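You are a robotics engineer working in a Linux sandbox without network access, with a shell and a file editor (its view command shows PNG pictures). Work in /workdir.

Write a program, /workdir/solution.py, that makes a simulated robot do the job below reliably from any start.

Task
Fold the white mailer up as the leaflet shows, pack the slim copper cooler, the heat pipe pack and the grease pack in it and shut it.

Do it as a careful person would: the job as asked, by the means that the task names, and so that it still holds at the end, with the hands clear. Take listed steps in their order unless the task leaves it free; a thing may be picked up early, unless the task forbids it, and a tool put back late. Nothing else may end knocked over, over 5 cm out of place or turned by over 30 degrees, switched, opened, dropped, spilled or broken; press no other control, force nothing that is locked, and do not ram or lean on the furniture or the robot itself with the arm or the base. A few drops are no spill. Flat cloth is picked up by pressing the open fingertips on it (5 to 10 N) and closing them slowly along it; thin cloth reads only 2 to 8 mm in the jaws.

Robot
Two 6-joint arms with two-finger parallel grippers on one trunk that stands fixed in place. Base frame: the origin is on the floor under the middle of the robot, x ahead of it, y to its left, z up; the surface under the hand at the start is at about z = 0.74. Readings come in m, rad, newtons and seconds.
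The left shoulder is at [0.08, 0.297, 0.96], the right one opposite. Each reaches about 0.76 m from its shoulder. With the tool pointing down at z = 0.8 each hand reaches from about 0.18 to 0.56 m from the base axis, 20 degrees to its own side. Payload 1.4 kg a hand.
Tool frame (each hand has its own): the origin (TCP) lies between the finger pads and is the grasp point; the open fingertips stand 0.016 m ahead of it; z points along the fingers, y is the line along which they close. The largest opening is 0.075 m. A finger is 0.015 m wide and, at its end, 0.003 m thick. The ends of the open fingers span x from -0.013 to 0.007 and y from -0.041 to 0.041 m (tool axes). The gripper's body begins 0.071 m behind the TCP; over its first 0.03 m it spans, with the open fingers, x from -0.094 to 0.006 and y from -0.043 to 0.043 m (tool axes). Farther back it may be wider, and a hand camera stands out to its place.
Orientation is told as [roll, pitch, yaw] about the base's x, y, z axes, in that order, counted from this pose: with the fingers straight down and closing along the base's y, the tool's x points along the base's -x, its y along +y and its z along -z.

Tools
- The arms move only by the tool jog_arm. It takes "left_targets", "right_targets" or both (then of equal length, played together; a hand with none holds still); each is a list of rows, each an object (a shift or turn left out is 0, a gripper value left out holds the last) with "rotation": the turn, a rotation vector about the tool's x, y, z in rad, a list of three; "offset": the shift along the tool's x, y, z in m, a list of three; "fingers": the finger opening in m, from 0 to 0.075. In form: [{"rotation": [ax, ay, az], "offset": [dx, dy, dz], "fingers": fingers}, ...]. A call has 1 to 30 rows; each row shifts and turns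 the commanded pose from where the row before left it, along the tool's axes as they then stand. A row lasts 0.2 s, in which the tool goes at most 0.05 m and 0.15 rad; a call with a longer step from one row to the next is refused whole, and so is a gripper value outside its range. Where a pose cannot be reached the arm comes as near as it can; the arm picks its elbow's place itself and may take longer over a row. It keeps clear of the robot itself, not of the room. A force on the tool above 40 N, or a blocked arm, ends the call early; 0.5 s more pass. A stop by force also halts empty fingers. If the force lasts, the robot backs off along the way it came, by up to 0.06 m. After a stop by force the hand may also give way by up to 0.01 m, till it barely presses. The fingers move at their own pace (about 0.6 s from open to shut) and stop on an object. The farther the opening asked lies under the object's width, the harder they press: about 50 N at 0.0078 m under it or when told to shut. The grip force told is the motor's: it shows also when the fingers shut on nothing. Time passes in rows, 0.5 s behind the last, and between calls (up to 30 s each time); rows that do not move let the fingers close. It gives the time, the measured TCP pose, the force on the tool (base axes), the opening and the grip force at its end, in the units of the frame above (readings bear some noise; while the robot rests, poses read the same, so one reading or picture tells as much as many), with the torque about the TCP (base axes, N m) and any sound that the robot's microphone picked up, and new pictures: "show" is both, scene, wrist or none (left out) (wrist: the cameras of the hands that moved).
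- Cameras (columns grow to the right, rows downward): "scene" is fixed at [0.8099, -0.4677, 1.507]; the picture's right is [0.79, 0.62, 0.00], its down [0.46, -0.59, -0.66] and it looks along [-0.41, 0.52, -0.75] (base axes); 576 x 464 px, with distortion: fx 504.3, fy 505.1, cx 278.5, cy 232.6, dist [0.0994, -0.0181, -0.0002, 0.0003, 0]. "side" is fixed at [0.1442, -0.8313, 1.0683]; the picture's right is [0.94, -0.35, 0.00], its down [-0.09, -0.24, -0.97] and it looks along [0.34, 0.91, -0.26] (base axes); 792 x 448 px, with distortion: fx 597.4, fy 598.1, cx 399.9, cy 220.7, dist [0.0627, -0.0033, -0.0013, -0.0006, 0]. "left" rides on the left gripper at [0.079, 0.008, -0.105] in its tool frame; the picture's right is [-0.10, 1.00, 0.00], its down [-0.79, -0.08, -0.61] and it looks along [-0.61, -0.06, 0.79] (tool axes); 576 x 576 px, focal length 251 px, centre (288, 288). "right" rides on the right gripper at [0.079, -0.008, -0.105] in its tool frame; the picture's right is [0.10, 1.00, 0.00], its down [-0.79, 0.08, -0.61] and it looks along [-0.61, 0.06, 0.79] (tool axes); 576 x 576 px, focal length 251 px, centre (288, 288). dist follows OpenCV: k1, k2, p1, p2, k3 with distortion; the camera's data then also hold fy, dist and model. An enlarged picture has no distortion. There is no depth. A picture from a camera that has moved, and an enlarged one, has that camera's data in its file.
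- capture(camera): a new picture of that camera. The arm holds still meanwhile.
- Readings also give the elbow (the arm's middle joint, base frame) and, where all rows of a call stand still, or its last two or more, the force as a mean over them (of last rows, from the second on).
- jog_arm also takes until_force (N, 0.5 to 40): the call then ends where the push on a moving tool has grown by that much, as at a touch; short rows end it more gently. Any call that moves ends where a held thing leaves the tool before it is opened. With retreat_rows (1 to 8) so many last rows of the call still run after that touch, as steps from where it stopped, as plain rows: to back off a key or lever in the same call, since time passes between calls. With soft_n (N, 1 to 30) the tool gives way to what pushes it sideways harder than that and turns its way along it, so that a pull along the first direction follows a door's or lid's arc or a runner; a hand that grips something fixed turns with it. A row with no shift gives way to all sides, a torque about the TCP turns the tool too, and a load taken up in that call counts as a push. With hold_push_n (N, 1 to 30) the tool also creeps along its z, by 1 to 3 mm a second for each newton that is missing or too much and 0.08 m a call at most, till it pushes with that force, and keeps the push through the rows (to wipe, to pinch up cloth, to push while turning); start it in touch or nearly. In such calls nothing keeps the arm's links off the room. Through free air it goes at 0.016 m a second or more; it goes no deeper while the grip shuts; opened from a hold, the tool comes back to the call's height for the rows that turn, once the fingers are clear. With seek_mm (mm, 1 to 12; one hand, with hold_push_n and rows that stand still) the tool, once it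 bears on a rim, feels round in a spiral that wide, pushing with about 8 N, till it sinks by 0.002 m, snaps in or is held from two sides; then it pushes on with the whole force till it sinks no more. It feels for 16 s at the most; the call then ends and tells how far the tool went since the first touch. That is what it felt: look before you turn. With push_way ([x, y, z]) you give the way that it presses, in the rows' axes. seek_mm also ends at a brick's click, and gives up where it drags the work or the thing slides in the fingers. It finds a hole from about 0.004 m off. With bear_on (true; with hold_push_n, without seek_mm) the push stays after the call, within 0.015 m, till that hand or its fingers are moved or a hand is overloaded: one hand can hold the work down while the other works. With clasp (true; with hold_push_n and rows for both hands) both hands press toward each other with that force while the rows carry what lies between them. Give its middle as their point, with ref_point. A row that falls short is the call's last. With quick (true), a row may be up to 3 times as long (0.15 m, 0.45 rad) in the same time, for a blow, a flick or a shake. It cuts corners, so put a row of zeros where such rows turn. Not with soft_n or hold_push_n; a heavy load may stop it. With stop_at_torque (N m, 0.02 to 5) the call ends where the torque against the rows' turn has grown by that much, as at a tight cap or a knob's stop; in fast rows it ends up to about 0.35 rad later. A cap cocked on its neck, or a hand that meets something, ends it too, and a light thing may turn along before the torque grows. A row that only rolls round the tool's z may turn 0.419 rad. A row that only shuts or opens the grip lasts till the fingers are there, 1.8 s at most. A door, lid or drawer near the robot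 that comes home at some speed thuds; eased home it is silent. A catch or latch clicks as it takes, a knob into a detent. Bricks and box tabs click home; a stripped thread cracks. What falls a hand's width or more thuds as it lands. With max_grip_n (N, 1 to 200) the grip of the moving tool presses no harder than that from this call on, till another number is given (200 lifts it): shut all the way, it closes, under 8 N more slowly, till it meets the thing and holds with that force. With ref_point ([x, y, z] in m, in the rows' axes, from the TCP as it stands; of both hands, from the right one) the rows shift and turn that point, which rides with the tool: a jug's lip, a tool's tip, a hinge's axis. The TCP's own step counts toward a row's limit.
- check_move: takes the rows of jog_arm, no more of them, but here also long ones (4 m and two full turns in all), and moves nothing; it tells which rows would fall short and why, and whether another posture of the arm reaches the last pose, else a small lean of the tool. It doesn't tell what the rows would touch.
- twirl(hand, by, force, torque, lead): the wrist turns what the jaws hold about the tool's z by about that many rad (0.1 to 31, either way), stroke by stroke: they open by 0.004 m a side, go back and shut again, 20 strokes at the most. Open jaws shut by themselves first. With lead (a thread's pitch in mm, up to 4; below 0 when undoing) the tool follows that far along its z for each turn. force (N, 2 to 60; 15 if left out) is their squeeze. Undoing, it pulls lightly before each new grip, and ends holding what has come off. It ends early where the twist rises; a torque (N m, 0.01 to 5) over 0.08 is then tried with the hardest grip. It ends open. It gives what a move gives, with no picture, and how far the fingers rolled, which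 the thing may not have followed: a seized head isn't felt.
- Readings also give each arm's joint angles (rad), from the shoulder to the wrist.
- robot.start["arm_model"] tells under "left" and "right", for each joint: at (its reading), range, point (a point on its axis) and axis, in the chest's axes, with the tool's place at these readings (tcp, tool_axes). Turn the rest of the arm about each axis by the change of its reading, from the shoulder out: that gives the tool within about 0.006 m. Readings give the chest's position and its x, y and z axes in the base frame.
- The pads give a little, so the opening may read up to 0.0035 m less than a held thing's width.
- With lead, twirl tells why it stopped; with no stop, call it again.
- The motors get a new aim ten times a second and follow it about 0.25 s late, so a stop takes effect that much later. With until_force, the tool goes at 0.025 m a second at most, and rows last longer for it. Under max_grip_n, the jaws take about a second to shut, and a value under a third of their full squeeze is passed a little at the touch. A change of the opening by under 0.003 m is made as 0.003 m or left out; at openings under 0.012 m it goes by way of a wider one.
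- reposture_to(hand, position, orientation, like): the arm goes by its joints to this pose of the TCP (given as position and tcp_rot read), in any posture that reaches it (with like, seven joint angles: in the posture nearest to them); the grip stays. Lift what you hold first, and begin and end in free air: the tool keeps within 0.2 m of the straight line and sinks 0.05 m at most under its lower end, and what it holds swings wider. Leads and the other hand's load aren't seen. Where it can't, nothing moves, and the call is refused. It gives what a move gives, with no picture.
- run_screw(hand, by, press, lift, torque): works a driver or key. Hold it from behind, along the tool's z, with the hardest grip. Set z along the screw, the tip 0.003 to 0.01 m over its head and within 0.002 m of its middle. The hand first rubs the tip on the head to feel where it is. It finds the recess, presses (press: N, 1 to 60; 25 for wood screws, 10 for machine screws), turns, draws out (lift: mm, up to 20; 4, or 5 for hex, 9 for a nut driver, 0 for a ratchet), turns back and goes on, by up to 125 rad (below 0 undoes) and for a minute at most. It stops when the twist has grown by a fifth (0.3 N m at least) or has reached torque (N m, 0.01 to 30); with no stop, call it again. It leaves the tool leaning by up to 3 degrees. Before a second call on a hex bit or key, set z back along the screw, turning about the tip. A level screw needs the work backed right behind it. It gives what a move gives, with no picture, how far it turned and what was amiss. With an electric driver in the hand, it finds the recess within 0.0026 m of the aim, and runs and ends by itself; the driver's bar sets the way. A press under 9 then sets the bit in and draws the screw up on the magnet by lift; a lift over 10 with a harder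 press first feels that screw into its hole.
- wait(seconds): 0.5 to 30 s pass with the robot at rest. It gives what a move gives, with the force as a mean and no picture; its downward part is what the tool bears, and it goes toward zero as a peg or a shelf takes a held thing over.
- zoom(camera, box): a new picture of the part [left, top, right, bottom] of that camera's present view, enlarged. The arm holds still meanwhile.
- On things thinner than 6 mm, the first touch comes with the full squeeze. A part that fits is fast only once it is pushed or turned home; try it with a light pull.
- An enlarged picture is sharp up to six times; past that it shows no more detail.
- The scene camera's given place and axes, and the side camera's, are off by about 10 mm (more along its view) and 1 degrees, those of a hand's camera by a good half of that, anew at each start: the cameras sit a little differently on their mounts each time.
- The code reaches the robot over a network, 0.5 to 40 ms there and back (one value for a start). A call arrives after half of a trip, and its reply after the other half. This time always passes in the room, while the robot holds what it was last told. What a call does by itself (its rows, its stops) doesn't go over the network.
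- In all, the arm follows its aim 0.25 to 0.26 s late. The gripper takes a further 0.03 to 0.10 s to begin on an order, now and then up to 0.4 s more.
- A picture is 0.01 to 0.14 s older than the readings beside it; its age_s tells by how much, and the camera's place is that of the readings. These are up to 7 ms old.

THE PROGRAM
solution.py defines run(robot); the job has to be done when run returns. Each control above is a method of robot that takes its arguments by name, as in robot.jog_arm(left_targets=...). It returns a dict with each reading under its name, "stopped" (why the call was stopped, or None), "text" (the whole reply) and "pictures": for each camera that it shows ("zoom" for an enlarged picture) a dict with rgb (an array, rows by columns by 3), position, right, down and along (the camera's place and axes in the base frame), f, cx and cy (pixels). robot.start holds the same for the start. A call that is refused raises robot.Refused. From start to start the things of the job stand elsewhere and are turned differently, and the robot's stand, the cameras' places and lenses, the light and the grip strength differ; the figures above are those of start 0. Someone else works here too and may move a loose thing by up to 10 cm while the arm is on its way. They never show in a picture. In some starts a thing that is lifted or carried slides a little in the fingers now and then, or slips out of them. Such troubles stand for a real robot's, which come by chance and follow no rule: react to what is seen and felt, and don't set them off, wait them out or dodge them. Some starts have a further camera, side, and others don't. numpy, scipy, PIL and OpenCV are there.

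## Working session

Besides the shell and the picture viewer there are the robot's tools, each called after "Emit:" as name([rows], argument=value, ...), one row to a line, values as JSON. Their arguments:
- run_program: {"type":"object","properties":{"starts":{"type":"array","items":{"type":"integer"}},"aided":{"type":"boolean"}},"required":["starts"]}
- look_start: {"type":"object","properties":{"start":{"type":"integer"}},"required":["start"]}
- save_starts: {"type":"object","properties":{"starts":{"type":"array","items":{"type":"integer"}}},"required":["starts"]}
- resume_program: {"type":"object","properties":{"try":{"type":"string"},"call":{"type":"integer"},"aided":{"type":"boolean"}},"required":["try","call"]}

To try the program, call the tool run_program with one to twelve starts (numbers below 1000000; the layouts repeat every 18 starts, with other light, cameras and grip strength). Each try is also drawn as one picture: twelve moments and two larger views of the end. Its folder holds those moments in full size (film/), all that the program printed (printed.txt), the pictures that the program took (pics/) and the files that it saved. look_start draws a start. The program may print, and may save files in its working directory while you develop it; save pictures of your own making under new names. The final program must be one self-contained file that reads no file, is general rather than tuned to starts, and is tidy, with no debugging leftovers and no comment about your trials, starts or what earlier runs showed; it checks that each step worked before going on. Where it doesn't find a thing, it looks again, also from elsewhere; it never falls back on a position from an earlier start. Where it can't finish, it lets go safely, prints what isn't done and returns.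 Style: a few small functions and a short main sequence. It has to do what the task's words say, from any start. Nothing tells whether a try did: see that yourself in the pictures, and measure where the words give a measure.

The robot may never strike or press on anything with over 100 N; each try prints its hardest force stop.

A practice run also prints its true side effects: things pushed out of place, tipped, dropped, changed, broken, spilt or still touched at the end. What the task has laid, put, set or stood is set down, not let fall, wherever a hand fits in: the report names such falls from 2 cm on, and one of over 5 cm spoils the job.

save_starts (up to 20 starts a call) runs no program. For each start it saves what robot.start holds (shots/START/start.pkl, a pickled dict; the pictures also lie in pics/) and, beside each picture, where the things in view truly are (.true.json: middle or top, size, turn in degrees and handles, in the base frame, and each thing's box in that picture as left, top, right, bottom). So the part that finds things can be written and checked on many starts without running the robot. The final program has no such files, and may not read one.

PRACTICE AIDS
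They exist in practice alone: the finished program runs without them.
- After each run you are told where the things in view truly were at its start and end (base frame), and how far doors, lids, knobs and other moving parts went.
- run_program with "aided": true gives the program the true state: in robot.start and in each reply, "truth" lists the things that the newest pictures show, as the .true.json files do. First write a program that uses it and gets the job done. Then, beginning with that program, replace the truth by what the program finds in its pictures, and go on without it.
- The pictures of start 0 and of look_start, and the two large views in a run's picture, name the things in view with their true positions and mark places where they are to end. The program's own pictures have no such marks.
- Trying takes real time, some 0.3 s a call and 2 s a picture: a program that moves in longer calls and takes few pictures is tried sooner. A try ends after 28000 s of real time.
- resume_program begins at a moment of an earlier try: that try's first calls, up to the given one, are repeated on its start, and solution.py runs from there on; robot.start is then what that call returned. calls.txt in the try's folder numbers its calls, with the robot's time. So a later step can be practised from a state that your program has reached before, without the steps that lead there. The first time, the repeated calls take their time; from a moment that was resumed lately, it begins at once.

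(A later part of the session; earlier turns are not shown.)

Emit:
run_program(starts=[1029,1036,1037,1038,1039,1040,1041,1042,1043], aided=true)

```text
start 1029: the program ran to its end; ended at 1223 s after 1246 calls; force stops 0; side effects: none; picture: runs/138_start1029/film.png
truly, at the start (base frame, m): white mailer middle [0.456, -0.01, 0.741], turned -116.0 degrees; slim copper cooler middle [0.63, 0.434, 0.748], turned 148.0 degrees; white mailer inside top [0.46, -0.012, 0.743], turned -116.0 degrees; heat pipe pack middle [0.641, -0.262, 0.748], turned -97.0 degrees; grease pack middle [0.441, 0.235, 0.748], turned -49.0 degrees; white mailer left front ear middle [0.427, 0.132, 0.741], turned to -0.0 degrees (shut 90.0, open 0.0); white mailer front wall middle [0.375, 0.029, 0.741], turned to 0.0 degrees (shut 90.0, open 0.0); white mailer left wall top middle [0.528, 0.138, 0.741], turned to 0.0 degrees (shut 90.0, open 0.0); white mailer left outer wall middle [0.512, 0.104, 0.741], turned to -0.0 degrees (shut 90.0, open 0.0); white mailer left inner wall middle [0.545, 0.171, 0.741], turned to 0.0 degrees (shut 90.0, open 0.0); white mailer right front ear middle [0.326, -0.075, 0.741], turned to -0.0 degrees (shut 90.0, open 0.0); white mailer right inner wall middle [0.368, -0.192, 0.741], turned to 0.0 degrees (shut 90.0, open 0.0); white mailer left back ear middle [0.587, 0.054, 0.741], turned to 0.0 degrees (shut 90.0, open 0.0); white mailer right wall top middle [0.384, -0.158, 0.741], turned to 0.0 degrees (shut 90.0, open 0.0); white mailer back wall middle [0.538, -0.05, 0.741], turned to -0.0 degrees (shut 90.0, open 0.0); white mailer right outer wall middle [0.401, -0.125, 0.741], turned to -0.0 degrees (shut 90.0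, open 0.0)
truly, at the end (base frame, m): white mailer middle [0.386, 0.001, 0.741], turned -90.0 degrees; slim copper cooler middle [0.385, 0.001, 0.751], turned 89.0 degrees; white mailer inside top [0.39, 0.001, 0.743], turned -90.0 degrees; heat pipe pack middle [0.375, -0.003, 0.767], turned -89.0 degrees; grease pack middle [0.374, 0.0, 0.783], turned -90.0 degrees; white mailer right wall top middle [0.385, -0.089, 0.809], turned to 93.2 degrees (shut 90.0, open 0.0); white mailer left wall top middle [0.386, 0.091, 0.809], turned to 93.2 degrees (shut 90.0, open 0.0); white mailer right front ear middle [0.353, -0.089, 0.774], turned to 89.5 degrees (shut 90.0, open 0.0); white mailer left front ear middle [0.354, 0.091, 0.774], turned to 89.5 degrees (shut 90.0, open 0.0); white mailer right lid wing middle [0.387, -0.079, 0.782], turned to 93.7 degrees (shut 90.0, open 0.0); white mailer left lid wing middle [0.388, 0.081, 0.782], turned to 93.3 degrees (shut 90.0, open 0.0); white mailer right outer wall middle [0.385, -0.093, 0.776], turned to 89.6 degrees (shut 90.0, open 0.0); white mailer right inner wall middle [0.385, -0.085, 0.776], turned to 86.2 degrees (shut 90.0, open 0.0); white mailer left outer wall middle [0.386, 0.094, 0.776], turned to 89.6 degrees (shut 90.0, open 0.0); white mailer left inner wall middle [0.386, 0.087, 0.776], turned to 86.2 degrees (shut 90.0, open 0.0); white mailer lid middle [0.386, 0.001, 0.807], turned to 91.5 degrees (shut 90.0, open 0.0)
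truly, parts that move: white mailer left front ear turns from 90 (shut) to 0 (open) degrees: -0 at the start, -68.5 to 151.3 on the way, 89.5 at the end; white mailer front wall turns from 90 (shut) to 0 (open) degrees: 0 at the start, 0 to 158.2 on the way, 89.4 at the end; white mailer left wall top turns from 90 (shut) to 0 (open) degrees: 0 at the start, -0.1 to 99.2 on the way, 93.2 at the end; white mailer left outer wall turns from 90 (shut) to 0 (open) degrees: -0 at the start, -0.1 to 90.4 on the way, 89.6 at the end; white mailer left inner wall turns from 90 (shut) to 0 (open) degrees: 0 at the start, -0.1 to 108.4 on the way, 86.2 at the end; white mailer right front ear turns from 90 (shut) to 0 (open) degrees: -0 at the start, -68.5 to 149.5 on the way, 89.5 at the end; white mailer right inner wall turns from 90 (shut) to 0 (open) degrees: 0 at the start, 0 to 110.6 on the way, 86.2 at the end; white mailer left back ear turns from 90 (shut) to 0 (open) degrees: 0 at the start, 0 to 159.1 on the way, 89.5 at the end

start 1036: the program ran to its end; ended at 1188 s after 1150 calls; force stops 0; side effects: none; picture: runs/138_start1036/film.png
truly, at the start (base frame, m): white mailer middle [0.441, 0.051, 0.741], turned -139.0 degrees; slim copper cooler middle [0.525, 0.319, 0.748], turned 169.0 degrees; white mailer inside top [0.443, 0.048, 0.743], turned -139.0 degrees; heat pipe pack middle [0.5, -0.34, 0.748], turned -53.0 degrees; grease pack middle [0.369, 0.236, 0.748], turned 60.0 degrees; white mailer right inner wall middle [0.289, -0.082, 0.741], turned to 0.0 degrees (shut 90.0, open 0.0); white mailer right wall top middle [0.317, -0.058, 0.741], turned to -0.0 degrees (shut 90.0, open 0.0); white mailer right outer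 wall middle [0.345, -0.033, 0.741], turned to -0.0 degrees (shut 90.0, open 0.0); white mailer right back ear middle [0.413, -0.092, 0.741], turned to 0.0 degrees (shut 90.0, open 0.0); white mailer right front ear middle [0.295, 0.042, 0.741], turned to -0.0 degrees (shut 90.0, open 0.0); white mailer front wall middle [0.381, 0.119, 0.741], turned to 0.0 degrees (shut 90.0, open 0.0); white mailer right lid wing middle [0.479, -0.155, 0.741], turned to 0.0 degrees (shut 90.0, open 0.0); white mailer left front ear middle [0.468, 0.194, 0.741], turned to -0.0 degrees (shut 90.0, open 0.0); white mailer back wall middle [0.5, -0.017, 0.741], turned to -0.0 degrees (shut 90.0, open 0.0); white mailer lid middle [0.559, -0.084, 0.741], turned to -0.0 degrees (shut 90.0, open 0.0); white mailer left outer wall middle [0.536, 0.135, 0.741], turned to -0.0 degrees (shut 90.0, open 0.0)
truly, at the end (base frame, m): white mailer middle [0.365, -0.009, 0.741], turned -92.0 degrees; slim copper cooler middle [0.362, -0.016, 0.751], turned 88.0 degrees; white mailer inside top [0.369, -0.01, 0.743], turned -92.0 degrees; heat pipe pack middle [0.353, -0.012, 0.767], turned 89.0 degrees; grease pack middle [0.354, -0.008, 0.783], turned 88.0 degrees; white mailer right wall top middle [0.361, -0.1, 0.809], turned to 93.4 degrees (shut 90.0, open 0.0); white mailer left wall top middle [0.368, 0.081, 0.809], turned to 93.3 degrees (shut 90.0, open 0.0); white mailer left front ear middle [0.336, 0.082, 0.774], turned to 89.5 degrees (shut 90.0, open 0.0); white mailer right lid wing middle [0.363, -0.09, 0.782], turned to 93.5 degrees (shut 90.0, open 0.0); white mailer right front ear middle [0.33, -0.098, 0.774], turned to 89.5 degrees (shut 90.0, open 0.0); white mailer left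 lid wing middle [0.369, 0.071, 0.782], turned to 92.9 degrees (shut 90.0, open 0.0); white mailer left outer wall middle [0.368, 0.084, 0.776], turned to 89.6 degrees (shut 90.0, open 0.0); white mailer right outer wall middle [0.361, -0.103, 0.776], turned to 89.6 degrees (shut 90.0, open 0.0); white mailer right inner wall middle [0.362, -0.096, 0.776], turned to 86.0 degrees (shut 90.0, open 0.0); white mailer left inner wall middle [0.368, 0.077, 0.776], turned to 86.0 degrees (shut 90.0, open 0.0); white mailer lid middle [0.365, -0.009, 0.807], turned to 91.5 degrees (shut 90.0, open 0.0)
truly, parts that move: white mailer right inner wall turns from 90 (shut) to 0 (open) degrees: 0 at the start, 0 to 111.3 on the way, 86 at the end; white mailer right wall top turns from 90 (shut) to 0 (open) degrees: -0 at the start, -0.1 to 99.6 on the way, 93.4 at the end; white mailer right outer wall turns from 90 (shut) to 0 (open) degrees: -0 at the start, -0.1 to 90.4 on the way, 89.6 at the end; white mailer right back ear turns from 90 (shut) to 0 (open) degrees: 0 at the start, 0 to 158.7 on the way, 89.5 at the end; white mailer right front ear turns from 90 (shut) to 0 (open) degrees: -0 at the start, -68.5 to 148.9 on the way, 89.5 at the end; white mailer front wall turns from 90 (shut) to 0 (open) degrees: 0 at the start, 0 to 158.2 on the way, 89.4 at the end; white mailer right lid wing turns from 90 (shut) to 0 (open) degrees: 0 at the start, -1.4 to 156.5 on the way, 93.5 at the end; white mailer left front ear turns from 90 (shut) to 0 (open) degrees: -0 at the start, -68.5 to 148.6 on the way, 89.5 at the end

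start 1037: the program ran to its end; ended at 709 s after 723 calls; force stops 0; side effects: none; picture: runs/138_start1037/film.png
truly, at the start (base frame, m): white mailer middle [0.394, 0.074, 0.741], turned 95.0 degrees; slim copper cooler middle [0.273, 0.38, 0.748], turned -28.0 degrees; white mailer inside top [0.39, 0.074, 0.743], turned 95.0 degrees; heat pipe pack middle [0.391, -0.262, 0.748], turned 59.0 degrees; grease pack middle [0.455, 0.414, 0.748], turned 38.0 degrees; white mailer left back ear middle [0.315, -0.048, 0.741], turned to 0.0 degrees (shut 90.0, open 0.0); white mailer left lid wing middle [0.224, -0.048, 0.741], turned to 0.0 degrees (shut 90.0, open 0.0); white mailer back wall middle [0.303, 0.066, 0.741], turned to -0.0 degrees (shut 90.0, open 0.0); white mailer lid middle [0.215, 0.059, 0.741], turned to -0.0 degrees (shut 90.0, open 0.0); white mailer left outer wall middle [0.405, -0.053, 0.741], turned to -0.0 degrees (shut 90.0, open 0.0); white mailer right inner wall middle [0.376, 0.275, 0.741], turned to 0.0 degrees (shut 90.0, open 0.0); white mailer right back ear middle [0.295, 0.181, 0.741], turned to 0.0 degrees (shut 90.0, open 0.0); white mailer right wall top middle [0.38, 0.239, 0.741], turned to 0.0 degrees (shut 90.0, open 0.0); white mailer left wall top middle [0.408, -0.09, 0.741], turned to 0.0 degrees (shut 90.0, open 0.0); white mailer tuck flap middle [0.13, 0.052, 0.741], turned to -0.0 degrees (shut 90.0, open 0.0); white mailer right outer wall middle [0.383, 0.201, 0.741], turned to -0.0 degrees (shut 90.0, open 0.0)
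truly, at the end (base frame, m): white mailer middle [0.343, -0.007, 0.742], turned -92.0 degrees; slim copper cooler middle [0.273, 0.38, 0.748], turned -28.0 degrees; white mailer inside top [0.347, -0.007, 0.743], turned -92.0 degrees; heat pipe pack middle [0.422, -0.402, 0.748], turned 0.0 degrees; grease pack middle [0.455, 0.414, 0.748], turned 38.0 degrees; white mailer left inner wall middle [0.348, 0.194, 0.746], turned to 8.1 degrees (shut 90.0, open 0.0); white mailer right inner wall middle [0.337, -0.208, 0.746], turned to 8.0 degrees (shut 90.0, open 0.0); white mailer left wall top middle [0.347, 0.158, 0.742], turned to 0.1 degrees (shut 90.0, open 0.0); white mailer right wall top middle [0.338, -0.172, 0.742], turned to -0.0 degrees (shut 90.0, open 0.0); white mailer right outer wall middle [0.339, -0.134, 0.742], turned to 0.0 degrees (shut 90.0, open 0.0); white mailer left outer wall middle [0.346, 0.121, 0.742], turned to -0.0 degrees (shut 90.0, open 0.0); white mailer right back ear middle [0.43, -0.099, 0.767], turned to 91.3 degrees (shut 90.0, open 0.0); white mailer left back ear middle [0.434, 0.08, 0.767], turned to 92.1 degrees (shut 90.0, open 0.0); white mailer left front ear middle [0.257, 0.11, 0.742], turned to 0.0 degrees (shut 90.0, open 0.0); white mailer right front ear middle [0.251, -0.12, 0.742], turned to 0.0 degrees (shut 90.0, open 0.0); white mailer right lid wing middle [0.519, -0.119, 0.742], turned to 0.0 degrees (shut 90.0, open 0.0)
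truly, parts that move: white mailer left back ear turns from 90 (shut) to 0 (open) degrees: 0 at the start, 0 to 158.1 on the way, 92.1 at the end; white mailer left lid wing turns from 90 (shut) to 0 (open) degrees: 0 at the start, 0 to 0 on the way, 0 at the end; white mailer back wall turns from 90 (shut) to 0 (open) degrees: -0 at the start, -0 to -0 on the way, -0 at the end; white mailer lid turns from 90 (shut) to 0 (open) degrees: -0 at the start, -0 to -0 on the way, 0 at the end; white mailer left outer wall turns from 90 (shut) to 0 (open) degrees: -0 at the start, -0.1 to -0 on the way, -0 at the end; white mailer right inner wall turns from 90 (shut) to 0 (open) degrees: 0 at the start, 0 to 26 on the way, 8 at the end; white mailer right back ear turns from 90 (shut) to 0 (open) degrees: 0 at the start, 0 to 157 on the way, 91.3 at the end; white mailer right wall top turns from 90 (shut) to 0 (open) degrees: 0 at the start, -0.1 to 5.5 on the way, -0 at the end

start 1038: the program ran to its end; ended at 1233 s after 1204 calls; force stops 0; side effects: none; picture: runs/138_start1038/film.png
truly, at the start (base frame, m): white mailer middle [0.473, -0.092, 0.741], turned 5.0 degrees; slim copper cooler middle [0.35, 0.232, 0.748], turned 120.0 degrees; white mailer inside top [0.473, -0.088, 0.743], turned 5.0 degrees; heat pipe pack middle [0.487, -0.336, 0.748], turned 19.0 degrees; grease pack middle [0.586, 0.291, 0.748], turned -166.0 degrees; white mailer left wall top middle [0.309, -0.106, 0.741], turned to -0.0 degrees (shut 90.0, open 0.0); white mailer left inner wall middle [0.272, -0.109, 0.741], turned to -0.0 degrees (shut 90.0, open 0.0); white mailer left outer wall middle [0.346, -0.103, 0.741], turned to -0.0 degrees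 (shut 90.0, open 0.0); white mailer left front ear middle [0.366, -0.19, 0.741], turned to -0.0 degrees (shut 90.0, open 0.0); white mailer left back ear middle [0.351, -0.013, 0.741], turned to 0.0 degrees (shut 90.0, open 0.0); white mailer left lid wing middle [0.352, 0.078, 0.741], turned to 0.0 degrees (shut 90.0, open 0.0); white mailer front wall middle [0.48, -0.182, 0.741], turned to 0.0 degrees (shut 90.0, open 0.0); white mailer back wall middle [0.466, -0.002, 0.741], turned to -0.0 degrees (shut 90.0, open 0.0); white mailer lid middle [0.459, 0.087, 0.741], turned to -0.0 degrees (shut 90.0, open 0.0); white mailer tuck flap middle [0.452, 0.172, 0.741], turned to -0.0 degrees (shut 90.0, open 0.0); white mailer right front ear middle [0.595, -0.172, 0.741], turned to -0.0 degrees (shut 90.0, open 0.0)
truly, at the end (base frame, m): white mailer middle [0.341, -0.007, 0.741], turned -95.0 degrees; slim copper cooler middle [0.336, -0.009, 0.751], turned 83.0 degrees; white mailer inside top [0.345, -0.007, 0.743], turned -95.0 degrees; heat pipe pack middle [0.332, -0.012, 0.767], turned 85.0 degrees; grease pack middle [0.328, -0.001, 0.783], turned 85.0 degrees; white mailer right wall top middle [0.333, -0.097, 0.809], turned to 93.6 degrees (shut 90.0, open 0.0); white mailer left wall top middle [0.348, 0.083, 0.809], turned to 93.4 degrees (shut 90.0, open 0.0); white mailer right lid wing middle [0.336, -0.088, 0.782], turned to 91.4 degrees (shut 90.0, open 0.0); white mailer right outer wall middle [0.333, -0.1, 0.776], turned to 89.6 degrees (shut 90.0, open 0.0); white mailer right front ear middle [0.302, -0.094, 0.774], turned to 89.5 degrees (shut 90.0, open 0.0); white mailer right inner wall middle [0.334, -0.093, 0.776], turned to 85.8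 degrees (shut 90.0, open 0.0); white mailer left lid wing middle [0.349, 0.073, 0.782], turned to 93.5 degrees (shut 90.0, open 0.0); white mailer left front ear middle [0.317, 0.086, 0.774], turned to 89.5 degrees (shut 90.0, open 0.0); white mailer left outer wall middle [0.349, 0.086, 0.776], turned to 89.6 degrees (shut 90.0, open 0.0); white mailer left inner wall middle [0.348, 0.079, 0.776], turned to 86.0 degrees (shut 90.0, open 0.0); white mailer right back ear middle [0.364, -0.099, 0.774], turned to 89.5 degrees (shut 90.0, open 0.0)
truly, parts that move: white mailer left wall top turns from 90 (shut) to 0 (open) degrees: -0 at the start, -0.2 to 99.3 on the way, 93.4 at the end; white mailer left inner wall turns from 90 (shut) to 0 (open) degrees: -0 at the start, -0 to 110.8 on the way, 86 at the end; white mailer left outer wall turns from 90 (shut) to 0 (open) degrees: -0 at the start, -0 to 90.4 on the way, 89.6 at the end; white mailer left front ear turns from 90 (shut) to 0 (open) degrees: -0 at the start, -62.4 to 148.3 on the way, 89.5 at the end; white mailer left back ear turns from 90 (shut) to 0 (open) degrees: 0 at the start, 0 to 156.6 on the way, 89.5 at the end; white mailer left lid wing turns from 90 (shut) to 0 (open) degrees: 0 at the start, -0.4 to 156.3 on the way, 93.5 at the end; white mailer front wall turns from 90 (shut) to 0 (open) degrees: 0 at the start, 0 to 156.3 on the way, 89.4 at the end; white mailer back wall turns from 90 (shut) to 0 (open) degrees: -0 at the start, -0.1 to 91.1 on the way, 90.9 at the end

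start 1039: the program ran to its end; ended at 1185 s after 1170 calls; force stops 0; side effects: none; picture: runs/138_start1039/film.png
truly, at the start (base frame, m): white mailer middle [0.37, -0.059, 0.741], turned -86.0 degrees; slim copper cooler middle [0.502, 0.341, 0.748], turned -69.0 degrees; white mailer inside top [0.374, -0.059, 0.743], turned -86.0 degrees; heat pipe pack middle [0.608, -0.358, 0.748], turned -146.0 degrees; grease pack middle [0.648, 0.148, 0.748], turned -78.0 degrees; white mailer left inner wall middle [0.357, 0.142, 0.741], turned to 0.0 degrees (shut 90.0, open 0.0); white mailer left wall top middle [0.36, 0.105, 0.741], turned to 0.0 degrees (shut 90.0, open 0.0); white mailer left outer wall middle [0.362, 0.068, 0.741], turned to -0.0 degrees (shut 90.0, open 0.0); white mailer left front ear middle [0.274, 0.05, 0.741], turned to -0.0 degrees (shut 90.0, open 0.0); white mailer left back ear middle [0.452, 0.061, 0.741], turned to 0.0 degrees (shut 90.0, open 0.0); white mailer front wall middle [0.28, -0.065, 0.741], turned to -0.0 degrees (shut 90.0, open 0.0); white mailer right front ear middle [0.289, -0.18, 0.741], turned to -0.0 degrees (shut 90.0, open 0.0); white mailer right outer wall middle [0.378, -0.186, 0.741], turned to -0.0 degrees (shut 90.0, open 0.0); white mailer right wall top middle [0.381, -0.224, 0.741], turned to 0.0 degrees (shut 90.0, open 0.0); white mailer back wall middle [0.461, -0.053, 0.741], turned to -0.0 degrees (shut 90.0, open 0.0); white mailer left lid wing middle [0.542, 0.059, 0.741], turned to 0.0 degrees (shut 90.0, open 0.0)
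truly, at the end (base frame, m): white mailer middle [0.363, -0.006, 0.741], turned -93.0 degrees; slim copper cooler middle [0.359, 0.0, 0.751], turned 87.0 degrees; white mailer inside top [0.367, -0.006, 0.743], turned -93.0 degrees; heat pipe pack middle [0.352, -0.015, 0.767], turned -92.0 degrees; grease pack middle [0.351, -0.005, 0.783], turned -92.0 degrees; white mailer right wall top middle [0.359, -0.096, 0.809], turned to 93.2 degrees (shut 90.0, open 0.0); white mailer left wall top middle [0.367, 0.084, 0.809], turned to 93.5 degrees (shut 90.0, open 0.0); white mailer right lid wing middle [0.361, -0.086, 0.782], turned to 93.7 degrees (shut 90.0, open 0.0); white mailer right front ear middle [0.327, -0.095, 0.774], turned to 89.5 degrees (shut 90.0, open 0.0); white mailer right outer wall middle [0.358, -0.099, 0.776], turned to 89.6 degrees (shut 90.0, open 0.0); white mailer left front ear middle [0.335, 0.085, 0.774], turned to 89.5 degrees (shut 90.0, open 0.0); white mailer left lid wing middle [0.368, 0.074, 0.782], turned to 94.2 degrees (shut 90.0, open 0.0); white mailer right inner wall middle [0.359, -0.092, 0.776], turned to 86.2 degrees (shut 90.0, open 0.0); white mailer left outer wall middle [0.367, 0.087, 0.776], turned to 89.6 degrees (shut 90.0, open 0.0); white mailer left inner wall middle [0.366, 0.08, 0.776], turned to 85.9 degrees (shut 90.0, open 0.0); white mailer right back ear middle [0.389, -0.097, 0.774], turned to 89.5 degrees (shut 90.0, open 0.0)
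truly, parts that move: white mailer left inner wall turns from 90 (shut) to 0 (open) degrees: 0 at the start, 0 to 110.2 on the way, 85.9 at the end; white mailer left wall top turns from 90 (shut) to 0 (open) degrees: 0 at the start, 0 to 99.7 on the way, 93.5 at the end; white mailer left outer wall turns from 90 (shut) to 0 (open) degrees: -0 at the start, -0.1 to 90.4 on the way, 89.6 at the end; white mailer left front ear turns from 90 (shut) to 0 (open) degrees: -0 at the start, -52 to 150.6 on the way, 89.5 at the end; white mailer left back ear turns from 90 (shut) to 0 (open) degrees: 0 at the start, 0 to 156.9 on the way, 89.5 at the end; white mailer front wall turns from 90 (shut) to 0 (open) degrees: -0 at the start, -0 to 153.2 on the way, 89.4 at the end; white mailer right front ear turns from 90 (shut) to 0 (open) degrees: -0 at the start, -52 to 149.5 on the way, 89.5 at the end; white mailer right outer wall turns from 90 (shut) to 0 (open) degrees: -0 at the start, -0.2 to 90.4 on the way, 89.6 at the end

start 1040: the program ran to its end; ended at 1177 s after 1189 calls; force stops 0; side effects: none; picture: runs/138_start1040/film.png
truly, at the start (base frame, m): white mailer middle [0.329, 0.082, 0.741], turned -99.0 degrees; slim copper cooler middle [0.627, 0.226, 0.748], turned 80.0 degrees; white mailer inside top [0.333, 0.082, 0.743], turned -99.0 degrees; heat pipe pack middle [0.615, -0.246, 0.748], turned 95.0 degrees; grease pack middle [0.481, 0.334, 0.748], turned -166.0 degrees; white mailer left inner wall middle [0.36, 0.282, 0.741], turned to 0.0 degrees (shut 90.0, open 0.0); white mailer left wall top middle [0.355, 0.245, 0.741], turned to 0.0 degrees (shut 90.0, open 0.0); white mailer right outer wall middle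 [0.309, -0.044, 0.741], turned to -0.0 degrees (shut 90.0, open 0.0); white mailer right front ear middle [0.223, -0.017, 0.741], turned to -0.0 degrees (shut 90.0, open 0.0); white mailer right wall top middle [0.304, -0.08, 0.741], turned to 0.0 degrees (shut 90.0, open 0.0); white mailer left outer wall middle [0.349, 0.208, 0.741], turned to -0.0 degrees (shut 90.0, open 0.0); white mailer right inner wall middle [0.298, -0.117, 0.741], turned to 0.0 degrees (shut 90.0, open 0.0); white mailer left back ear middle [0.435, 0.182, 0.741], turned to 0.0 degrees (shut 90.0, open 0.0); white mailer right back ear middle [0.399, -0.045, 0.741], turned to 0.0 degrees (shut 90.0, open 0.0); white mailer left front ear middle [0.259, 0.21, 0.741], turned to -0.0 degrees (shut 90.0, open 0.0); white mailer front wall middle [0.24, 0.096, 0.741], turned to 0.0 degrees (shut 90.0, open 0.0)
truly, at the end (base frame, m): white mailer middle [0.37, -0.004, 0.741], turned -91.0 degrees; slim copper cooler middle [0.365, -0.001, 0.751], turned -93.0 degrees; white mailer inside top [0.374, -0.004, 0.743], turned -91.0 degrees; heat pipe pack middle [0.36, -0.004, 0.767], turned 89.0 degrees; grease pack middle [0.358, -0.003, 0.783], turned 88.0 degrees; white mailer right wall top middle [0.368, -0.094, 0.809], turned to 93.1 degrees (shut 90.0, open 0.0); white mailer left wall top middle [0.371, 0.087, 0.809], turned to 93.1 degrees (shut 90.0, open 0.0); white mailer right front ear middle [0.336, -0.093, 0.774], turned to 89.5 degrees (shut 90.0, open 0.0); white mailer right lid wing middle [0.37, -0.084, 0.782], turned to 93.4 degrees (shut 90.0, open 0.0); white mailer left front ear middle [0.339, 0.087, 0.774], turned to 89.5 degrees (shut 90.0, open 0.0); white mailer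 left lid wing middle [0.373, 0.076, 0.782], turned to 94.3 degrees (shut 90.0, open 0.0); white mailer right outer wall middle [0.368, -0.097, 0.776], turned to 89.6 degrees (shut 90.0, open 0.0); white mailer right inner wall middle [0.368, -0.09, 0.776], turned to 86.3 degrees (shut 90.0, open 0.0); white mailer left outer wall middle [0.371, 0.09, 0.776], turned to 89.6 degrees (shut 90.0, open 0.0); white mailer left inner wall middle [0.371, 0.083, 0.776], turned to 86.3 degrees (shut 90.0, open 0.0); white mailer lid middle [0.37, -0.004, 0.807], turned to 91.5 degrees (shut 90.0, open 0.0)
truly, parts that move: white mailer left inner wall turns from 90 (shut) to 0 (open) degrees: 0 at the start, 0 to 110.4 on the way, 86.3 at the end; white mailer left wall top turns from 90 (shut) to 0 (open) degrees: 0 at the start, -0.1 to 99.4 on the way, 93.1 at the end; white mailer right outer wall turns from 90 (shut) to 0 (open) degrees: -0 at the start, -0.1 to 90.4 on the way, 89.6 at the end; white mailer right front ear turns from 90 (shut) to 0 (open) degrees: -0 at the start, -59.6 to 150 on the way, 89.5 at the end; white mailer right wall top turns from 90 (shut) to 0 (open) degrees: 0 at the start, 0 to 99.6 on the way, 93.1 at the end; white mailer left outer wall turns from 90 (shut) to 0 (open) degrees: -0 at the start, -0.1 to 90.4 on the way, 89.6 at the end; white mailer right inner wall turns from 90 (shut) to 0 (open) degrees: 0 at the start, 0 to 111.3 on the way, 86.3 at the end; white mailer left back ear turns from 90 (shut) to 0 (open) degrees: 0 at the start, 0 to 156.1 on the way, 89.5 at the end

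start 1041: the program ran to its end; ended at 1150 s after 1163 calls; force stops 0; side effects: none; picture: runs/138_start1041/film.png
truly, at the start (base frame, m): white mailer middle [0.406, -0.028, 0.741], turned -108.0 degrees; slim copper cooler middle [0.375, 0.226, 0.748], turned -90.0 degrees; white mailer inside top [0.41, -0.029, 0.743], turned -108.0 degrees; heat pipe pack middle [0.506, -0.347, 0.748], turned -95.0 degrees; grease pack middle [0.544, 0.212, 0.748], turned -64.0 degrees; white mailer right outer wall middle [0.367, -0.149, 0.741], turned to -0.0 degrees (shut 90.0, open 0.0); white mailer right wall top middle [0.355, -0.185, 0.741], turned to 0.0 degrees (shut 90.0, open 0.0); white mailer right inner wall middle [0.344, -0.22, 0.741], turned to 0.0 degrees (shut 90.0, open 0.0); white mailer right front ear middle [0.286, -0.11, 0.741], turned to -0.0 degrees (shut 90.0, open 0.0); white mailer right back ear middle [0.456, -0.165, 0.741], turned to 0.0 degrees (shut 90.0, open 0.0); white mailer front wall middle [0.321, 0.0, 0.741], turned to 0.0 degrees (shut 90.0, open 0.0); white mailer back wall middle [0.493, -0.056, 0.741], turned to -0.0 degrees (shut 90.0, open 0.0); white mailer right lid wing middle [0.544, -0.186, 0.741], turned to 0.0 degrees (shut 90.0, open 0.0); white mailer lid middle [0.577, -0.084, 0.741], turned to -0.0 degrees (shut 90.0, open 0.0); white mailer left outer wall middle [0.446, 0.093, 0.741], turned to -0.0 degrees (shut 90.0, open 0.0); white mailer left front ear middle [0.357, 0.109, 0.741], turned to -0.0 degrees (shut 90.0, open 0.0)
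truly, at the end (base frame, m): white mailer middle [0.37, -0.006, 0.741], turned -95.0 degrees; slim copper cooler middle [0.366, -0.004, 0.751], turned 85.0 degrees; white mailer inside top [0.374, -0.006, 0.743], turned -95.0 degrees; heat pipe pack middle [0.356, -0.008, 0.767], turned -94.0 degrees; grease pack middle [0.359, -0.003, 0.783], turned -95.0 degrees; white mailer right wall top middle [0.362, -0.095, 0.809], turned to 93.7 degrees (shut 90.0, open 0.0); white mailer left wall top middle [0.377, 0.084, 0.809], turned to 93.6 degrees (shut 90.0, open 0.0); white mailer right lid wing middle [0.365, -0.086, 0.782], turned to 93.5 degrees (shut 90.0, open 0.0); white mailer right front ear middle [0.331, -0.093, 0.774], turned to 89.5 degrees (shut 90.0, open 0.0); white mailer right outer wall middle [0.362, -0.099, 0.776], turned to 89.6 degrees (shut 90.0, open 0.0); white mailer right inner wall middle [0.363, -0.092, 0.776], turned to 85.7 degrees (shut 90.0, open 0.0); white mailer left front ear middle [0.346, 0.087, 0.774], turned to 89.5 degrees (shut 90.0, open 0.0); white mailer left lid wing middle [0.378, 0.074, 0.782], turned to 94.5 degrees (shut 90.0, open 0.0); white mailer left outer wall middle [0.378, 0.088, 0.776], turned to 89.6 degrees (shut 90.0, open 0.0); white mailer left inner wall middle [0.377, 0.081, 0.776], turned to 85.7 degrees (shut 90.0, open 0.0); white mailer right back ear middle [0.393, -0.098, 0.774], turned to 89.5 degrees (shut 90.0, open 0.0)
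truly, parts that move: white mailer right outer wall turns from 90 (shut) to 0 (open) degrees: -0 at the start, -0 to 90.4 on the way, 89.6 at the end; white mailer right wall top turns from 90 (shut) to 0 (open) degrees: 0 at the start, -0.3 to 99 on the way, 93.7 at the end; white mailer right inner wall turns from 90 (shut) to 0 (open) degrees: 0 at the start, 0 to 110.1 on the way, 85.7 at the end; white mailer right front ear turns from 90 (shut) to 0 (open) degrees: -0 at the start, -70.2 to 150 on the way, 89.5 at the end; white mailer right back ear turns from 90 (shut) to 0 (open) degrees: 0 at the start, 0 to 157.1 on the way, 89.5 at the end; white mailer front wall turns from 90 (shut) to 0 (open) degrees: 0 at the start, 0 to 158.7 on the way, 89.4 at the end; white mailer back wall turns from 90 (shut) to 0 (open) degrees: -0 at the start, -0 to 91.1 on the way, 90.9 at the end; white mailer right lid wing turns from 90 (shut) to 0 (open) degrees: 0 at the start, -0.7 to 156.2 on the way, 93.5 at the end

start 1042: the program ran to its end; ended at 1232 s after 1254 calls; force stops 1, the hardest at 40 N; side effects: none; picture: runs/138_start1042/film.png
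truly, at the start (base frame, m): white mailer middle [0.364, 0.011, 0.741], turned -128.0 degrees; slim copper cooler middle [0.664, 0.292, 0.748], turned -171.0 degrees; white mailer inside top [0.367, 0.008, 0.743], turned -128.0 degrees; heat pipe pack middle [0.586, -0.291, 0.748], turned -27.0 degrees; grease pack middle [0.48, 0.293, 0.748], turned -176.0 degrees; white mailer right outer wall middle [0.286, -0.09, 0.741], turned to -0.0 degrees (shut 90.0, open 0.0); white mailer right wall top middle [0.263, -0.119, 0.741], turned to 0.0 degrees (shut 90.0, open 0.0); white mailer left front ear middle [0.364, 0.156, 0.741], turned to -0.0 degrees (shut 90.0, open 0.0); white mailer right back ear middle [0.364, -0.135, 0.741], turned to 0.0 degrees (shut 90.0, open 0.0); white mailer right inner wall middle [0.24, -0.149, 0.741], turned to 0.0 degrees (shut 90.0, open 0.0); white mailer left outer wall middle [0.442, 0.112, 0.741], turned to -0.0 degrees (shut 90.0, open 0.0); white mailer left wall top middle [0.465, 0.141, 0.741], turned to 0.0 degrees (shut 90.0, open 0.0); white mailer right front ear middle [0.223, -0.026, 0.741], turned to -0.0 degrees (shut 90.0, open 0.0); white mailer front wall middle [0.292, 0.066, 0.741], turned to 0.0 degrees (shut 90.0, open 0.0); white mailer left inner wall middle [0.487, 0.17, 0.741], turned to 0.0 degrees (shut 90.0, open 0.0); white mailer right lid wing middle [0.44, -0.184, 0.741], turned to 0.0 degrees (shut 90.0, open 0.0)
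truly, at the end (base frame, m): white mailer middle [0.368, 0.008, 0.741], turned -90.0 degrees; slim copper cooler middle [0.364, 0.009, 0.751], turned -90.0 degrees; white mailer inside top [0.372, 0.008, 0.743], turned -90.0 degrees; heat pipe pack middle [0.358, 0.003, 0.767], turned 92.0 degrees; grease pack middle [0.355, 0.004, 0.783], turned 92.0 degrees; white mailer left wall top middle [0.368, 0.098, 0.809], turned to 93.6 degrees (shut 90.0, open 0.0); white mailer right wall top middle [0.368, -0.082, 0.809], turned to 93.1 degrees (shut 90.0, open 0.0); white mailer left lid wing middle [0.37, 0.088, 0.782], turned to 94.3 degrees (shut 90.0, open 0.0); white mailer left front ear middle [0.337, 0.098, 0.774], turned to 89.5 degrees (shut 90.0, open 0.0); white mailer right lid wing middle [0.37, -0.072, 0.782], turned to 93.9 degrees (shut 90.0, open 0.0); white mailer left outer wall middle [0.368, 0.101, 0.776], turned to 89.6 degrees (shut 90.0, open 0.0); white mailer right front ear middle [0.337, -0.082, 0.774], turned to 89.5 degrees (shut 90.0, open 0.0); white mailer left inner wall middle [0.368, 0.094, 0.776], turned to 85.8 degrees (shut 90.0, open 0.0); white mailer right outer wall middle [0.368, -0.086, 0.776], turned to 89.6 degrees (shut 90.0, open 0.0); white mailer right inner wall middle [0.368, -0.078, 0.776], turned to 86.3 degrees (shut 90.0, open 0.0); white mailer lid middle [0.369, 0.008, 0.807], turned to 91.5 degrees (shut 90.0, open 0.0)
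truly, parts that move: white mailer right outer wall turns from 90 (shut) to 0 (open) degrees: -0 at the start, -0.1 to 90.4 on the way, 89.6 at the end; white mailer right wall top turns from 90 (shut) to 0 (open) degrees: 0 at the start, -0.1 to 99.4 on the way, 93.1 at the end; white mailer left front ear turns from 90 (shut) to 0 (open) degrees: -0 at the start, -67.8 to 148.8 on the way, 89.5 at the end; white mailer right back ear turns from 90 (shut) to 0 (open) degrees: 0 at the start, 0 to 159.2 on the way, 89.5 at the end; white mailer right inner wall turns from 90 (shut) to 0 (open) degrees: 0 at the start, 0 to 110.9 on the way, 86.3 at the end; white mailer left outer wall turns from 90 (shut) to 0 (open) degrees: -0 at the start, -0.4 to 90.4 on the way, 89.6 at the end; white mailer left wall top turns from 90 (shut) to 0 (open) degrees: 0 at the start, -0.2 to 99.2 on the way, 93.6 at the end; white mailer right front ear turns from 90 (shut) to 0 (open) degrees: -0 at the start, -67.8 to 148.7 on the way, 89.5 at the end

start 1043: the program ran to its end; ended at 1226 s after 1221 calls; force stops 0; side effects: none; picture: runs/138_start1043/film.png
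truly, at the start (base frame, m): white mailer middle [0.329, -0.156, 0.741], turned -36.0 degrees; slim copper cooler middle [0.306, 0.162, 0.748], turned -31.0 degrees; white mailer inside top [0.331, -0.153, 0.743], turned -36.0 degrees; heat pipe pack middle [0.315, -0.38, 0.748], turned 13.0 degrees; grease pack middle [0.549, 0.224, 0.748], turned 176.0 degrees; white mailer front wall middle [0.276, -0.229, 0.741], turned to 0.0 degrees (shut 90.0, open 0.0); white mailer right front ear middle [0.37, -0.296, 0.741], turned to -0.0 degrees (shut 90.0, open 0.0); white mailer right outer wall middle [0.432, -0.23, 0.741], turned to -0.0 degrees (shut 90.0, open 0.0); white mailer left back ear middle [0.287, -0.016, 0.741], turned to 0.0 degrees (shut 90.0, open 0.0); white mailer left lid wing middle [0.346, 0.052, 0.741], turned to 0.0 degrees (shut 90.0, open 0.0); white mailer right wall top middle [0.463, -0.252, 0.741], turned to 0.0 degrees (shut 90.0, open 0.0); white mailer left front ear middle [0.183, -0.161, 0.741], turned to -0.0 degrees (shut 90.0, open 0.0); white mailer left wall top middle [0.195, -0.06, 0.741], turned to -0.0 degrees (shut 90.0, open 0.0); white mailer left inner wall middle [0.165, -0.038, 0.741], turned to -0.0 degrees (shut 90.0, open 0.0); white mailer left outer wall middle [0.225, -0.082, 0.741], turned to -0.0 degrees (shut 90.0, open 0.0); white mailer right inner wall middle [0.492, -0.274, 0.741], turned to 0.0 degrees (shut 90.0, open 0.0)
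truly, at the end (base frame, m): white mailer middle [0.371, -0.002, 0.741], turned -93.0 degrees; slim copper cooler middle [0.367, 0.003, 0.751], turned -94.0 degrees; white mailer inside top [0.375, -0.002, 0.743], turned -93.0 degrees; heat pipe pack middle [0.357, -0.008, 0.767], turned 88.0 degrees; grease pack middle [0.357, 0.004, 0.783], turned 87.0 degrees; white mailer right wall top middle [0.366, -0.092, 0.809], turned to 93.5 degrees (shut 90.0, open 0.0); white mailer left wall top middle [0.376, 0.088, 0.809], turned to 93.0 degrees (shut 90.0, open 0.0); white mailer right lid wing middle [0.368, -0.083, 0.782], turned to 92.4 degrees (shut 90.0, open 0.0); white mailer right front ear middle [0.334, -0.09, 0.774], turned to 89.5 degrees (shut 90.0, open 0.0); white mailer right outer wall middle [0.365, -0.095, 0.776], turned to 89.6 degrees (shut 90.0, open 0.0); white mailer left front ear middle [0.345, 0.09, 0.774], turned to 89.5 degrees (shut 90.0, open 0.0); white mailer left lid wing middle [0.377, 0.078, 0.782], turned to 94.0 degrees (shut 90.0, open 0.0); white mailer right inner wall middle [0.366, -0.088, 0.776], turned to 85.9 degrees (shut 90.0, open 0.0); white mailer left outer wall middle [0.376, 0.091, 0.776], turned to 89.6 degrees (shut 90.0, open 0.0); white mailer left inner wall middle [0.376, 0.084, 0.776], turned to 86.4 degrees (shut 90.0, open 0.0); white mailer right back ear middle [0.396, -0.094, 0.774], turned to 89.5 degrees (shut 90.0, open 0.0)
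truly, parts that move: white mailer front wall turns from 90 (shut) to 0 (open) degrees: 0 at the start, 0 to 157.8 on the way, 89.4 at the end; white mailer right front ear turns from 90 (shut) to 0 (open) degrees: -0 at the start, -67.2 to 152.2 on the way, 89.5 at the end; white mailer right outer wall turns from 90 (shut) to 0 (open) degrees: -0 at the start, -0.1 to 90.4 on the way, 89.6 at the end; white mailer left back ear turns from 90 (shut) to 0 (open) degrees: 0 at the start, 0 to 158.5 on the way, 89.5 at the end; white mailer left lid wing turns from 90 (shut) to 0 (open) degrees: 0 at the start, -1.7 to 157 on the way, 94 at the end; white mailer right wall top turns from 90 (shut) to 0 (open) degrees: 0 at the start, -0.1 to 98.9 on the way, 93.5 at the end; white mailer left front ear turns from 90 (shut) to 0 (open) degrees: -0 at the start, -67.2 to 149.8 on the way, 89.5 at the end; white mailer left wall top turns from 90 (shut) to 0 (open) degrees: -0 at the start, -0.2 to 99 on the way, 93 at the end
```

```bash
cd /workdir/dev; cp final.py ../solution.py; python su.py 137
```

```text
(no output)
```

```bash
cd /workdir/dev; python su.py 138 | cut -c1-210
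```

```text
138_start1029 t 1223 cmin 60 tint 6984 1923 1113 {'Fl': '57', 'w+': '94', 'w-': '93', 'L': '-41'}
  strokes 4 finds 7 t 197 at [ -0.5 404.6 -0.9] err [-0.5 1.6 0.1] c=104 edge 324.0
    n09 t=398 inspect at [-6.7 403.9 -1.3] err [-0.7 0.9 -0.3] c=144
    n10 t=430 inspect at [-4.5 404.2 -1.2] err [-0.5 1.2 -0.2] i-=8/8 c=138
  STOP stopped in row 5 (right hand): the held thing left the tool <fold_side:1530 work_at:1226 attempt:1147 action:1523 roll:1503> [-0.1, 1.1, 2.2] [0.2, -1.7, 2.1]
  STOP stopped in row 5 (left hand): the held thing left the tool <fold_side:1530 work_at:1226 attempt:1147 action:1523 roll:1503> [0.4, 0.2, 1.6] [-1.3, -0.3, 2.4]
  STOP stopped in row 1 (left hand): the held thing left the tool <fold_side:1530 work_at:1226 attempt:1147 action:1523 roll:1503> [0.9, 0.0, 0.8] [-1.7, -0.4, 1.5]
  n29  off [('L', '92', '84')]
  DONE
  last n29 t=1223 inspect at [0.2 387.9 -0.1] err [1.2 1.9 -0.1] L=92/84 c=118
138_start1036 t 1188 cmin 52 tint 5622 1823 990 {'Fl': '58', 'w+': '94', 'w-': '93', 'L': '-41'}
  strokes 5 finds 7 t 226 at [ -0.3 370.6 -0.7] err [-1.3 2.6 0.3] c=104 edge 276.0
  DONE
  last n28 t=1188 inspect at [9.8 368.1 -2.] err [0.8 3.1 0.] L=92/85 c=151
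138_start1037 t 472 cmin 164 tint {}
  strokes 7 finds 7 t 268 at [ 2.7 345.5 -1.2] err [-4.3 3.5 -0.2] c=101 edge 176.0
  TROUBLE ("right hand would fall short: row 6, 7, 8 (row 6: the arm would meet the robot's body; short by 0.007..pose)",) <fold_front_wall:1346 work_at:1226 attempt:1147 action:1340 prise:1256>
  TROUBLE ("right hand would fall short: row 6, 7, 8 (row 6: the arm would meet the robot's body; short by 0.006..pose)",) <fold_front_wall:1346 work_at:1226 attempt:1147 action:1340 prise:1256>
  TROUBLE ("right hand would fall short: row 6, 7, 8 (row 6: the arm would meet the robot's body; short by 0.007..pose)",) <fold_front_wall:1346 work_at:1226 attempt:1147 action:1340 prise:1256>
  TROUBLE ("right hand would fall short: row 6, 7, 8 (row 6: the arm would meet the robot's body; short by 0.006..pose)",) <fold_front_wall:1346 work_at:1226 attempt:1147 action:1340 prise:1256>
  TROUBLE ("right hand would fall short: row 6, 7, 8 (row 6: the arm would meet the robot's body; short by 0.007..pose)",) <fold_front_wall:1346 work_at:1226 attempt:1147 action:1340 prise:1256>
  TROUBLE ("right hand would fall short: row 6, 7, 8 (row 6: the arm would meet the robot's body; short by 0.006..pose)",) <fold_front_wall:1346 work_at:1226 attempt:1147 action:1340 prise:1256>
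  TROUBLE ("right hand would fall short: row 6, 7, 8 (row 6: the arm would meet the robot's body; short by 0.006..pose)",) <fold_front_wall:1346 work_at:1226 attempt:1147 action:1340 prise:1256>
  TROUBLE ("right hand would fall short: row 6, 7, 8 (row 6: the arm would meet the robot's body; short by 0.006..pose)",) <fold_front_wall:1346 work_at:1226 attempt:1147 action:1340 prise:1256>
  TROUBLE ('the card would not stay folded',) <fold_front_wall:1346 work_at:1234>
  FAILED fold the front wall Trouble('the card would not stay folded') ['fold_front_wall:1346', 'work_at:1234']
    n10 t=502 inspect at [2.7 346.5 -1.2] err [-4.3 3.5 0.8] c=172
    n11 t=531 inspect at [2.6 346.2 -1.2] err [-4.4 3.2 0.8] c=168
    n12 t=560 inspect at [2.6 346.5 -1.2] err [-4.4 3.5 0.8] c=168
    n13 t=590 inspect at [2.7 346.6 -1.2] err [-4.3 3.6 0.8] c=168
    n14 t=620 inspect at [2.6 346.4 -1.2] err [-4.4 3.4 0.8] c=170
    n15 t=650 inspect at [2.9 346.7 -1.2] err [-4.1 3.7 0.8] c=166
    n16 t=679 inspect at [2.6 346.7 -1.2] err [-4.4 3.7 0.8] c=168
    n17 t=709 inspect at [2.5 346.6 -1.2] err [-4.5 3.6 0.8] c=169
  last n17 t=709 inspect at [2.5 346.6 -1.2] err [-4.5 3.6 0.8] c=169
138_start1038 t 1233 cmin 58 tint 5790 1887 1174 {'Fl': '58', 'w+': '92', 'w-': '94', 'L': '-41'}
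  strokes 6 finds 7 t 242 at [ 0.8 370.1 1.1] err [-2.2 8.1 0.1] c=104 edge 280.0
    n10 t=483 inspect at [5.2 366.3 0.2] err [-2.8 8.3 0.2] F=6/4 c=145
    n11 t=518 inspect at [5.1 367.5 0.3] err [-2.9 8.5 0.3] F=21/19 c=141
    n12 t=561 inspect at [7.3 371.5 3.5] err [-2.7 7.5 0.5] F=90/92 fe+=-31/-33 fe-=-31/-31 c=152
  STOP stopped in row 5 (right hand): the held thing left the tool <fold_side:1530 work_at:1226 attempt:1147 action:1523 roll:1503> [-0.3, 1.0, 2.7] [-0.4, -0.4, 1.5]
  STOP stopped in row 5 (left hand): the held thing left the tool <fold_side:1530 work_at:1226 attempt:1147 action:1523 roll:1503> [-0.8, 0.8, 1.6] [-0.9, -0.8, 2.0]
  DONE
  last n29 t=1233 inspect at [4.2 349.6 -4.3] err [-2.8 8.6 0.7] L=92/88 c=128
138_start1039 t 1185 cmin 64 tint 6499 1704 1579 {'Fl': '58', 'w+': '94', 'w-': '94', 'L': '-42'}
  strokes 1 finds 9 t 176 at [ 9.5 368.5 0.2] err [-1.5 -2.5 0.2] c=119 edge 268.0
  STOP stopped in row 5 (right hand): the held thing left the tool <fold_side:1530 work_at:1226 attempt:1147 action:1523 roll:1503> [-0.8, 0.6, 1.9] [-0.6, -0.7, 2.5]
  STOP stopped in row 1 (right hand): the held thing left the tool <fold_side:1530 work_at:1226 attempt:1147 action:1523 roll:1503> [-1.5, 0.1, 3.2] [-0.7, -0.9, 1.6]
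  STOP stopped in row 5 (left hand): the held thing left the tool <fold_side:1530 work_at:1226 attempt:1147 action:1523 roll:1503> [-0.3, -0.9, 0.9] [-0.5, -1.1, 2.6]
    find slim c v1 s=0.73 [-346. 498.5 21.5] err [-5. -3.5 0.5]
    find slim c v8 s=0.88 [-343.5 500. 21.5] err [-2.5 -1. 0.5]
    find slim c v1 s=0.80 [-346. 498.5 21.5] err [-5. -2.5 0.5]
    n25 t=1025 inspect at [1.4 367.4 1.5] err [-1.6 -2.6 -0.5] c=113
  DONE
  last n30 t=1185 inspect at [4.9 360.8 -2.6] err [-1.1 -2.2 0.4] L=92/85 c=169
138_start1040 t 1176 cmin 84 tint 4698 1858 992 {'Fl': '57', 'w+': '94', 'w-': '94', 'L': '-40'}
  strokes 2 finds 6 t 135 at [ 3.2 369. 0.4] err [-0.8 -1. 0.4] c=142 edge 220.0
  STOP stopped in row 5 (right hand): the held thing left the tool <fold_side:1530 work_at:1226 attempt:1147 action:1523 roll:1503> [-0.9, -0.1, 2.1] [-1.1, -1.0, 1.3]
  STOP stopped in row 1 (right hand): the held thing left the tool <fold_side:1530 work_at:1226 attempt:1147 action:1523 roll:1503> [-0.1, 1.0, 2.7] [-0.5, -0.6, 1.5]
  STOP stopped in row 5 (left hand): the held thing left the tool <fold_side:1530 work_at:1226 attempt:1147 action:1523 roll:1503> [0.5, 0.1, 0.4] [-0.9, -1.1, 2.3]
  STOP stopped in row 6 (left hand): the held thing left the tool <pack:1207 attempt:1147 lay_in:1192 pick:1112 lift:1094> [0.4, 0.7, -0.9] [0.0, -0.1, 0.3]
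    find slim c v8 s=0.85 [-273.5 553.5 -4.5] err [-1.5 -1.5 -0.5]
    find slim c v1 s=0.63 [-276. 555.5 -4.5] err [-4. 0.5 -0.5]
    find slim c v8 s=0.86 [-273. 551.5 -4.5] err [-2. -0.5 0.5]
    find slim c v1 s=0.64 [-273.5 553.5 174.5] err [-2.5 1.5 -0.5]
    n23 t=992 inspect at [2. 368.4 -1.] err [-2. -0.6 -0.] c=120
  DONE
  last n28 t=1176 inspect at [2.2 369.1 -1.] err [-1.8 -0.9 -0.] L=92/85 c=176
138_start1041 t 1150 cmin 64 tint 7900 2249 1325 {'Fl': '57', 'w+': '94', 'w-': '95', 'L': '-40'}
  strokes 4 finds 8 t 218 at [ 0.9 366.7 -1.1] err [ -1.1 -10.3 -0.1] c=112 edge 212.0
  DONE
  last n29 t=1150 inspect at [6.8 359.4 -4.7] err [0.8 -10.6 0.3] L=92/86 c=156
138_start1042 t 1232 cmin 42 tint 5814 1907 1177 {'Fl': '56', 'w+': '94', 'w-': '94', 'L': '-39'}
  strokes 3 finds 6 t 153 at [ 0. 364.8 -0.8] err [ 2. -8.2 0.2] c=116 edge 212.0
  TROUBLE ('stopped in row 16 (right hand): the force on the tool passed its limit at 40 N (the readings are fro..front_wall:1346 work_at:1226 attempt:1147 action:1340 prise:1267 after_stop:438>
    n09 t=390 inspect at [6.5 359.4 -2.3] err [2.5 -8.6 -0.3] F=5/5 c=168
    n10 t=432 inspect at [6.6 360.4 -2.2] err [2.6 -7.6 -0.2] F=11/10 c=164
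    n11 t=474 inspect at [7.6 363.9 0.] err [2.6 -9.1 0.] F=91/91 fe+=-35/-34 fe-=-35/-34 c=146
  STOP stopped in row 5 (right hand): the held thing left the tool <fold_side:1530 work_at:1226 attempt:1147 action:1523 roll:1503> [-0.8, 1.0, 3.4] [-0.7, 0.4, 1.5]
  STOP stopped in row 5 (left hand): the held thing left the tool <fold_side:1530 work_at:1226 attempt:1147 action:1523 roll:1503> [0.5, -0.2, 0.1] [-0.8, -1.0, 2.4]
    find slim c v1 s=0.62 [-292.5 679.5 98.5] err [-0.5 15.5 -0.5]
    find slim c v8 s=0.77 [-316.5 594.5 -1.5] err [1.5 -7.5 -0.5]
    find slim c v8 s=0.84 [-327. 520. 7.] err [1. -7. 1.]
    find slim c v1 s=0.61 [-329.5 519.5 7.] err [-1.5 -7.5 1.]
    n24 t=1072 inspect at [-5.2 361.7 2.3] err [3.8 -10.3 1.3] c=90
  DONE
  last n30 t=1232 inspect at [-2.9 359.9 -0.1] err [5.1 -8.1 -0.1] L=92/86 c=145
138_start1043 t 1226 cmin 48 tint 8015 1977 1590 {'Fl': '57', 'w+': '92', 'w-': '94', 'L': '-41'}
  strokes 5 finds 7 t 219 at [ -0.1 369.9 0. ] err [ 1.9 -9.1 0. ] c=94 edge 164.0
    n10 t=460 inspect at [0.1 366.4 -0.] err [2.1 -8.6 -0.] F=6/6 c=153
    n11 t=497 inspect at [-0.1 366.9 0.1] err [1.9 -9.1 0.1] F=16/16 c=147
    n12 t=540 inspect at [1.2 369.1 1.5] err [2.2 -8.9 -0.5] F=91/91 fe+=-34/-34 fe-=-34/-33 c=139
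  DONE
  last n29 t=1226 inspect at [5.5 361.7 -3.8] err [3.5 -9.3 -0.8] L=92/85 c=148
```

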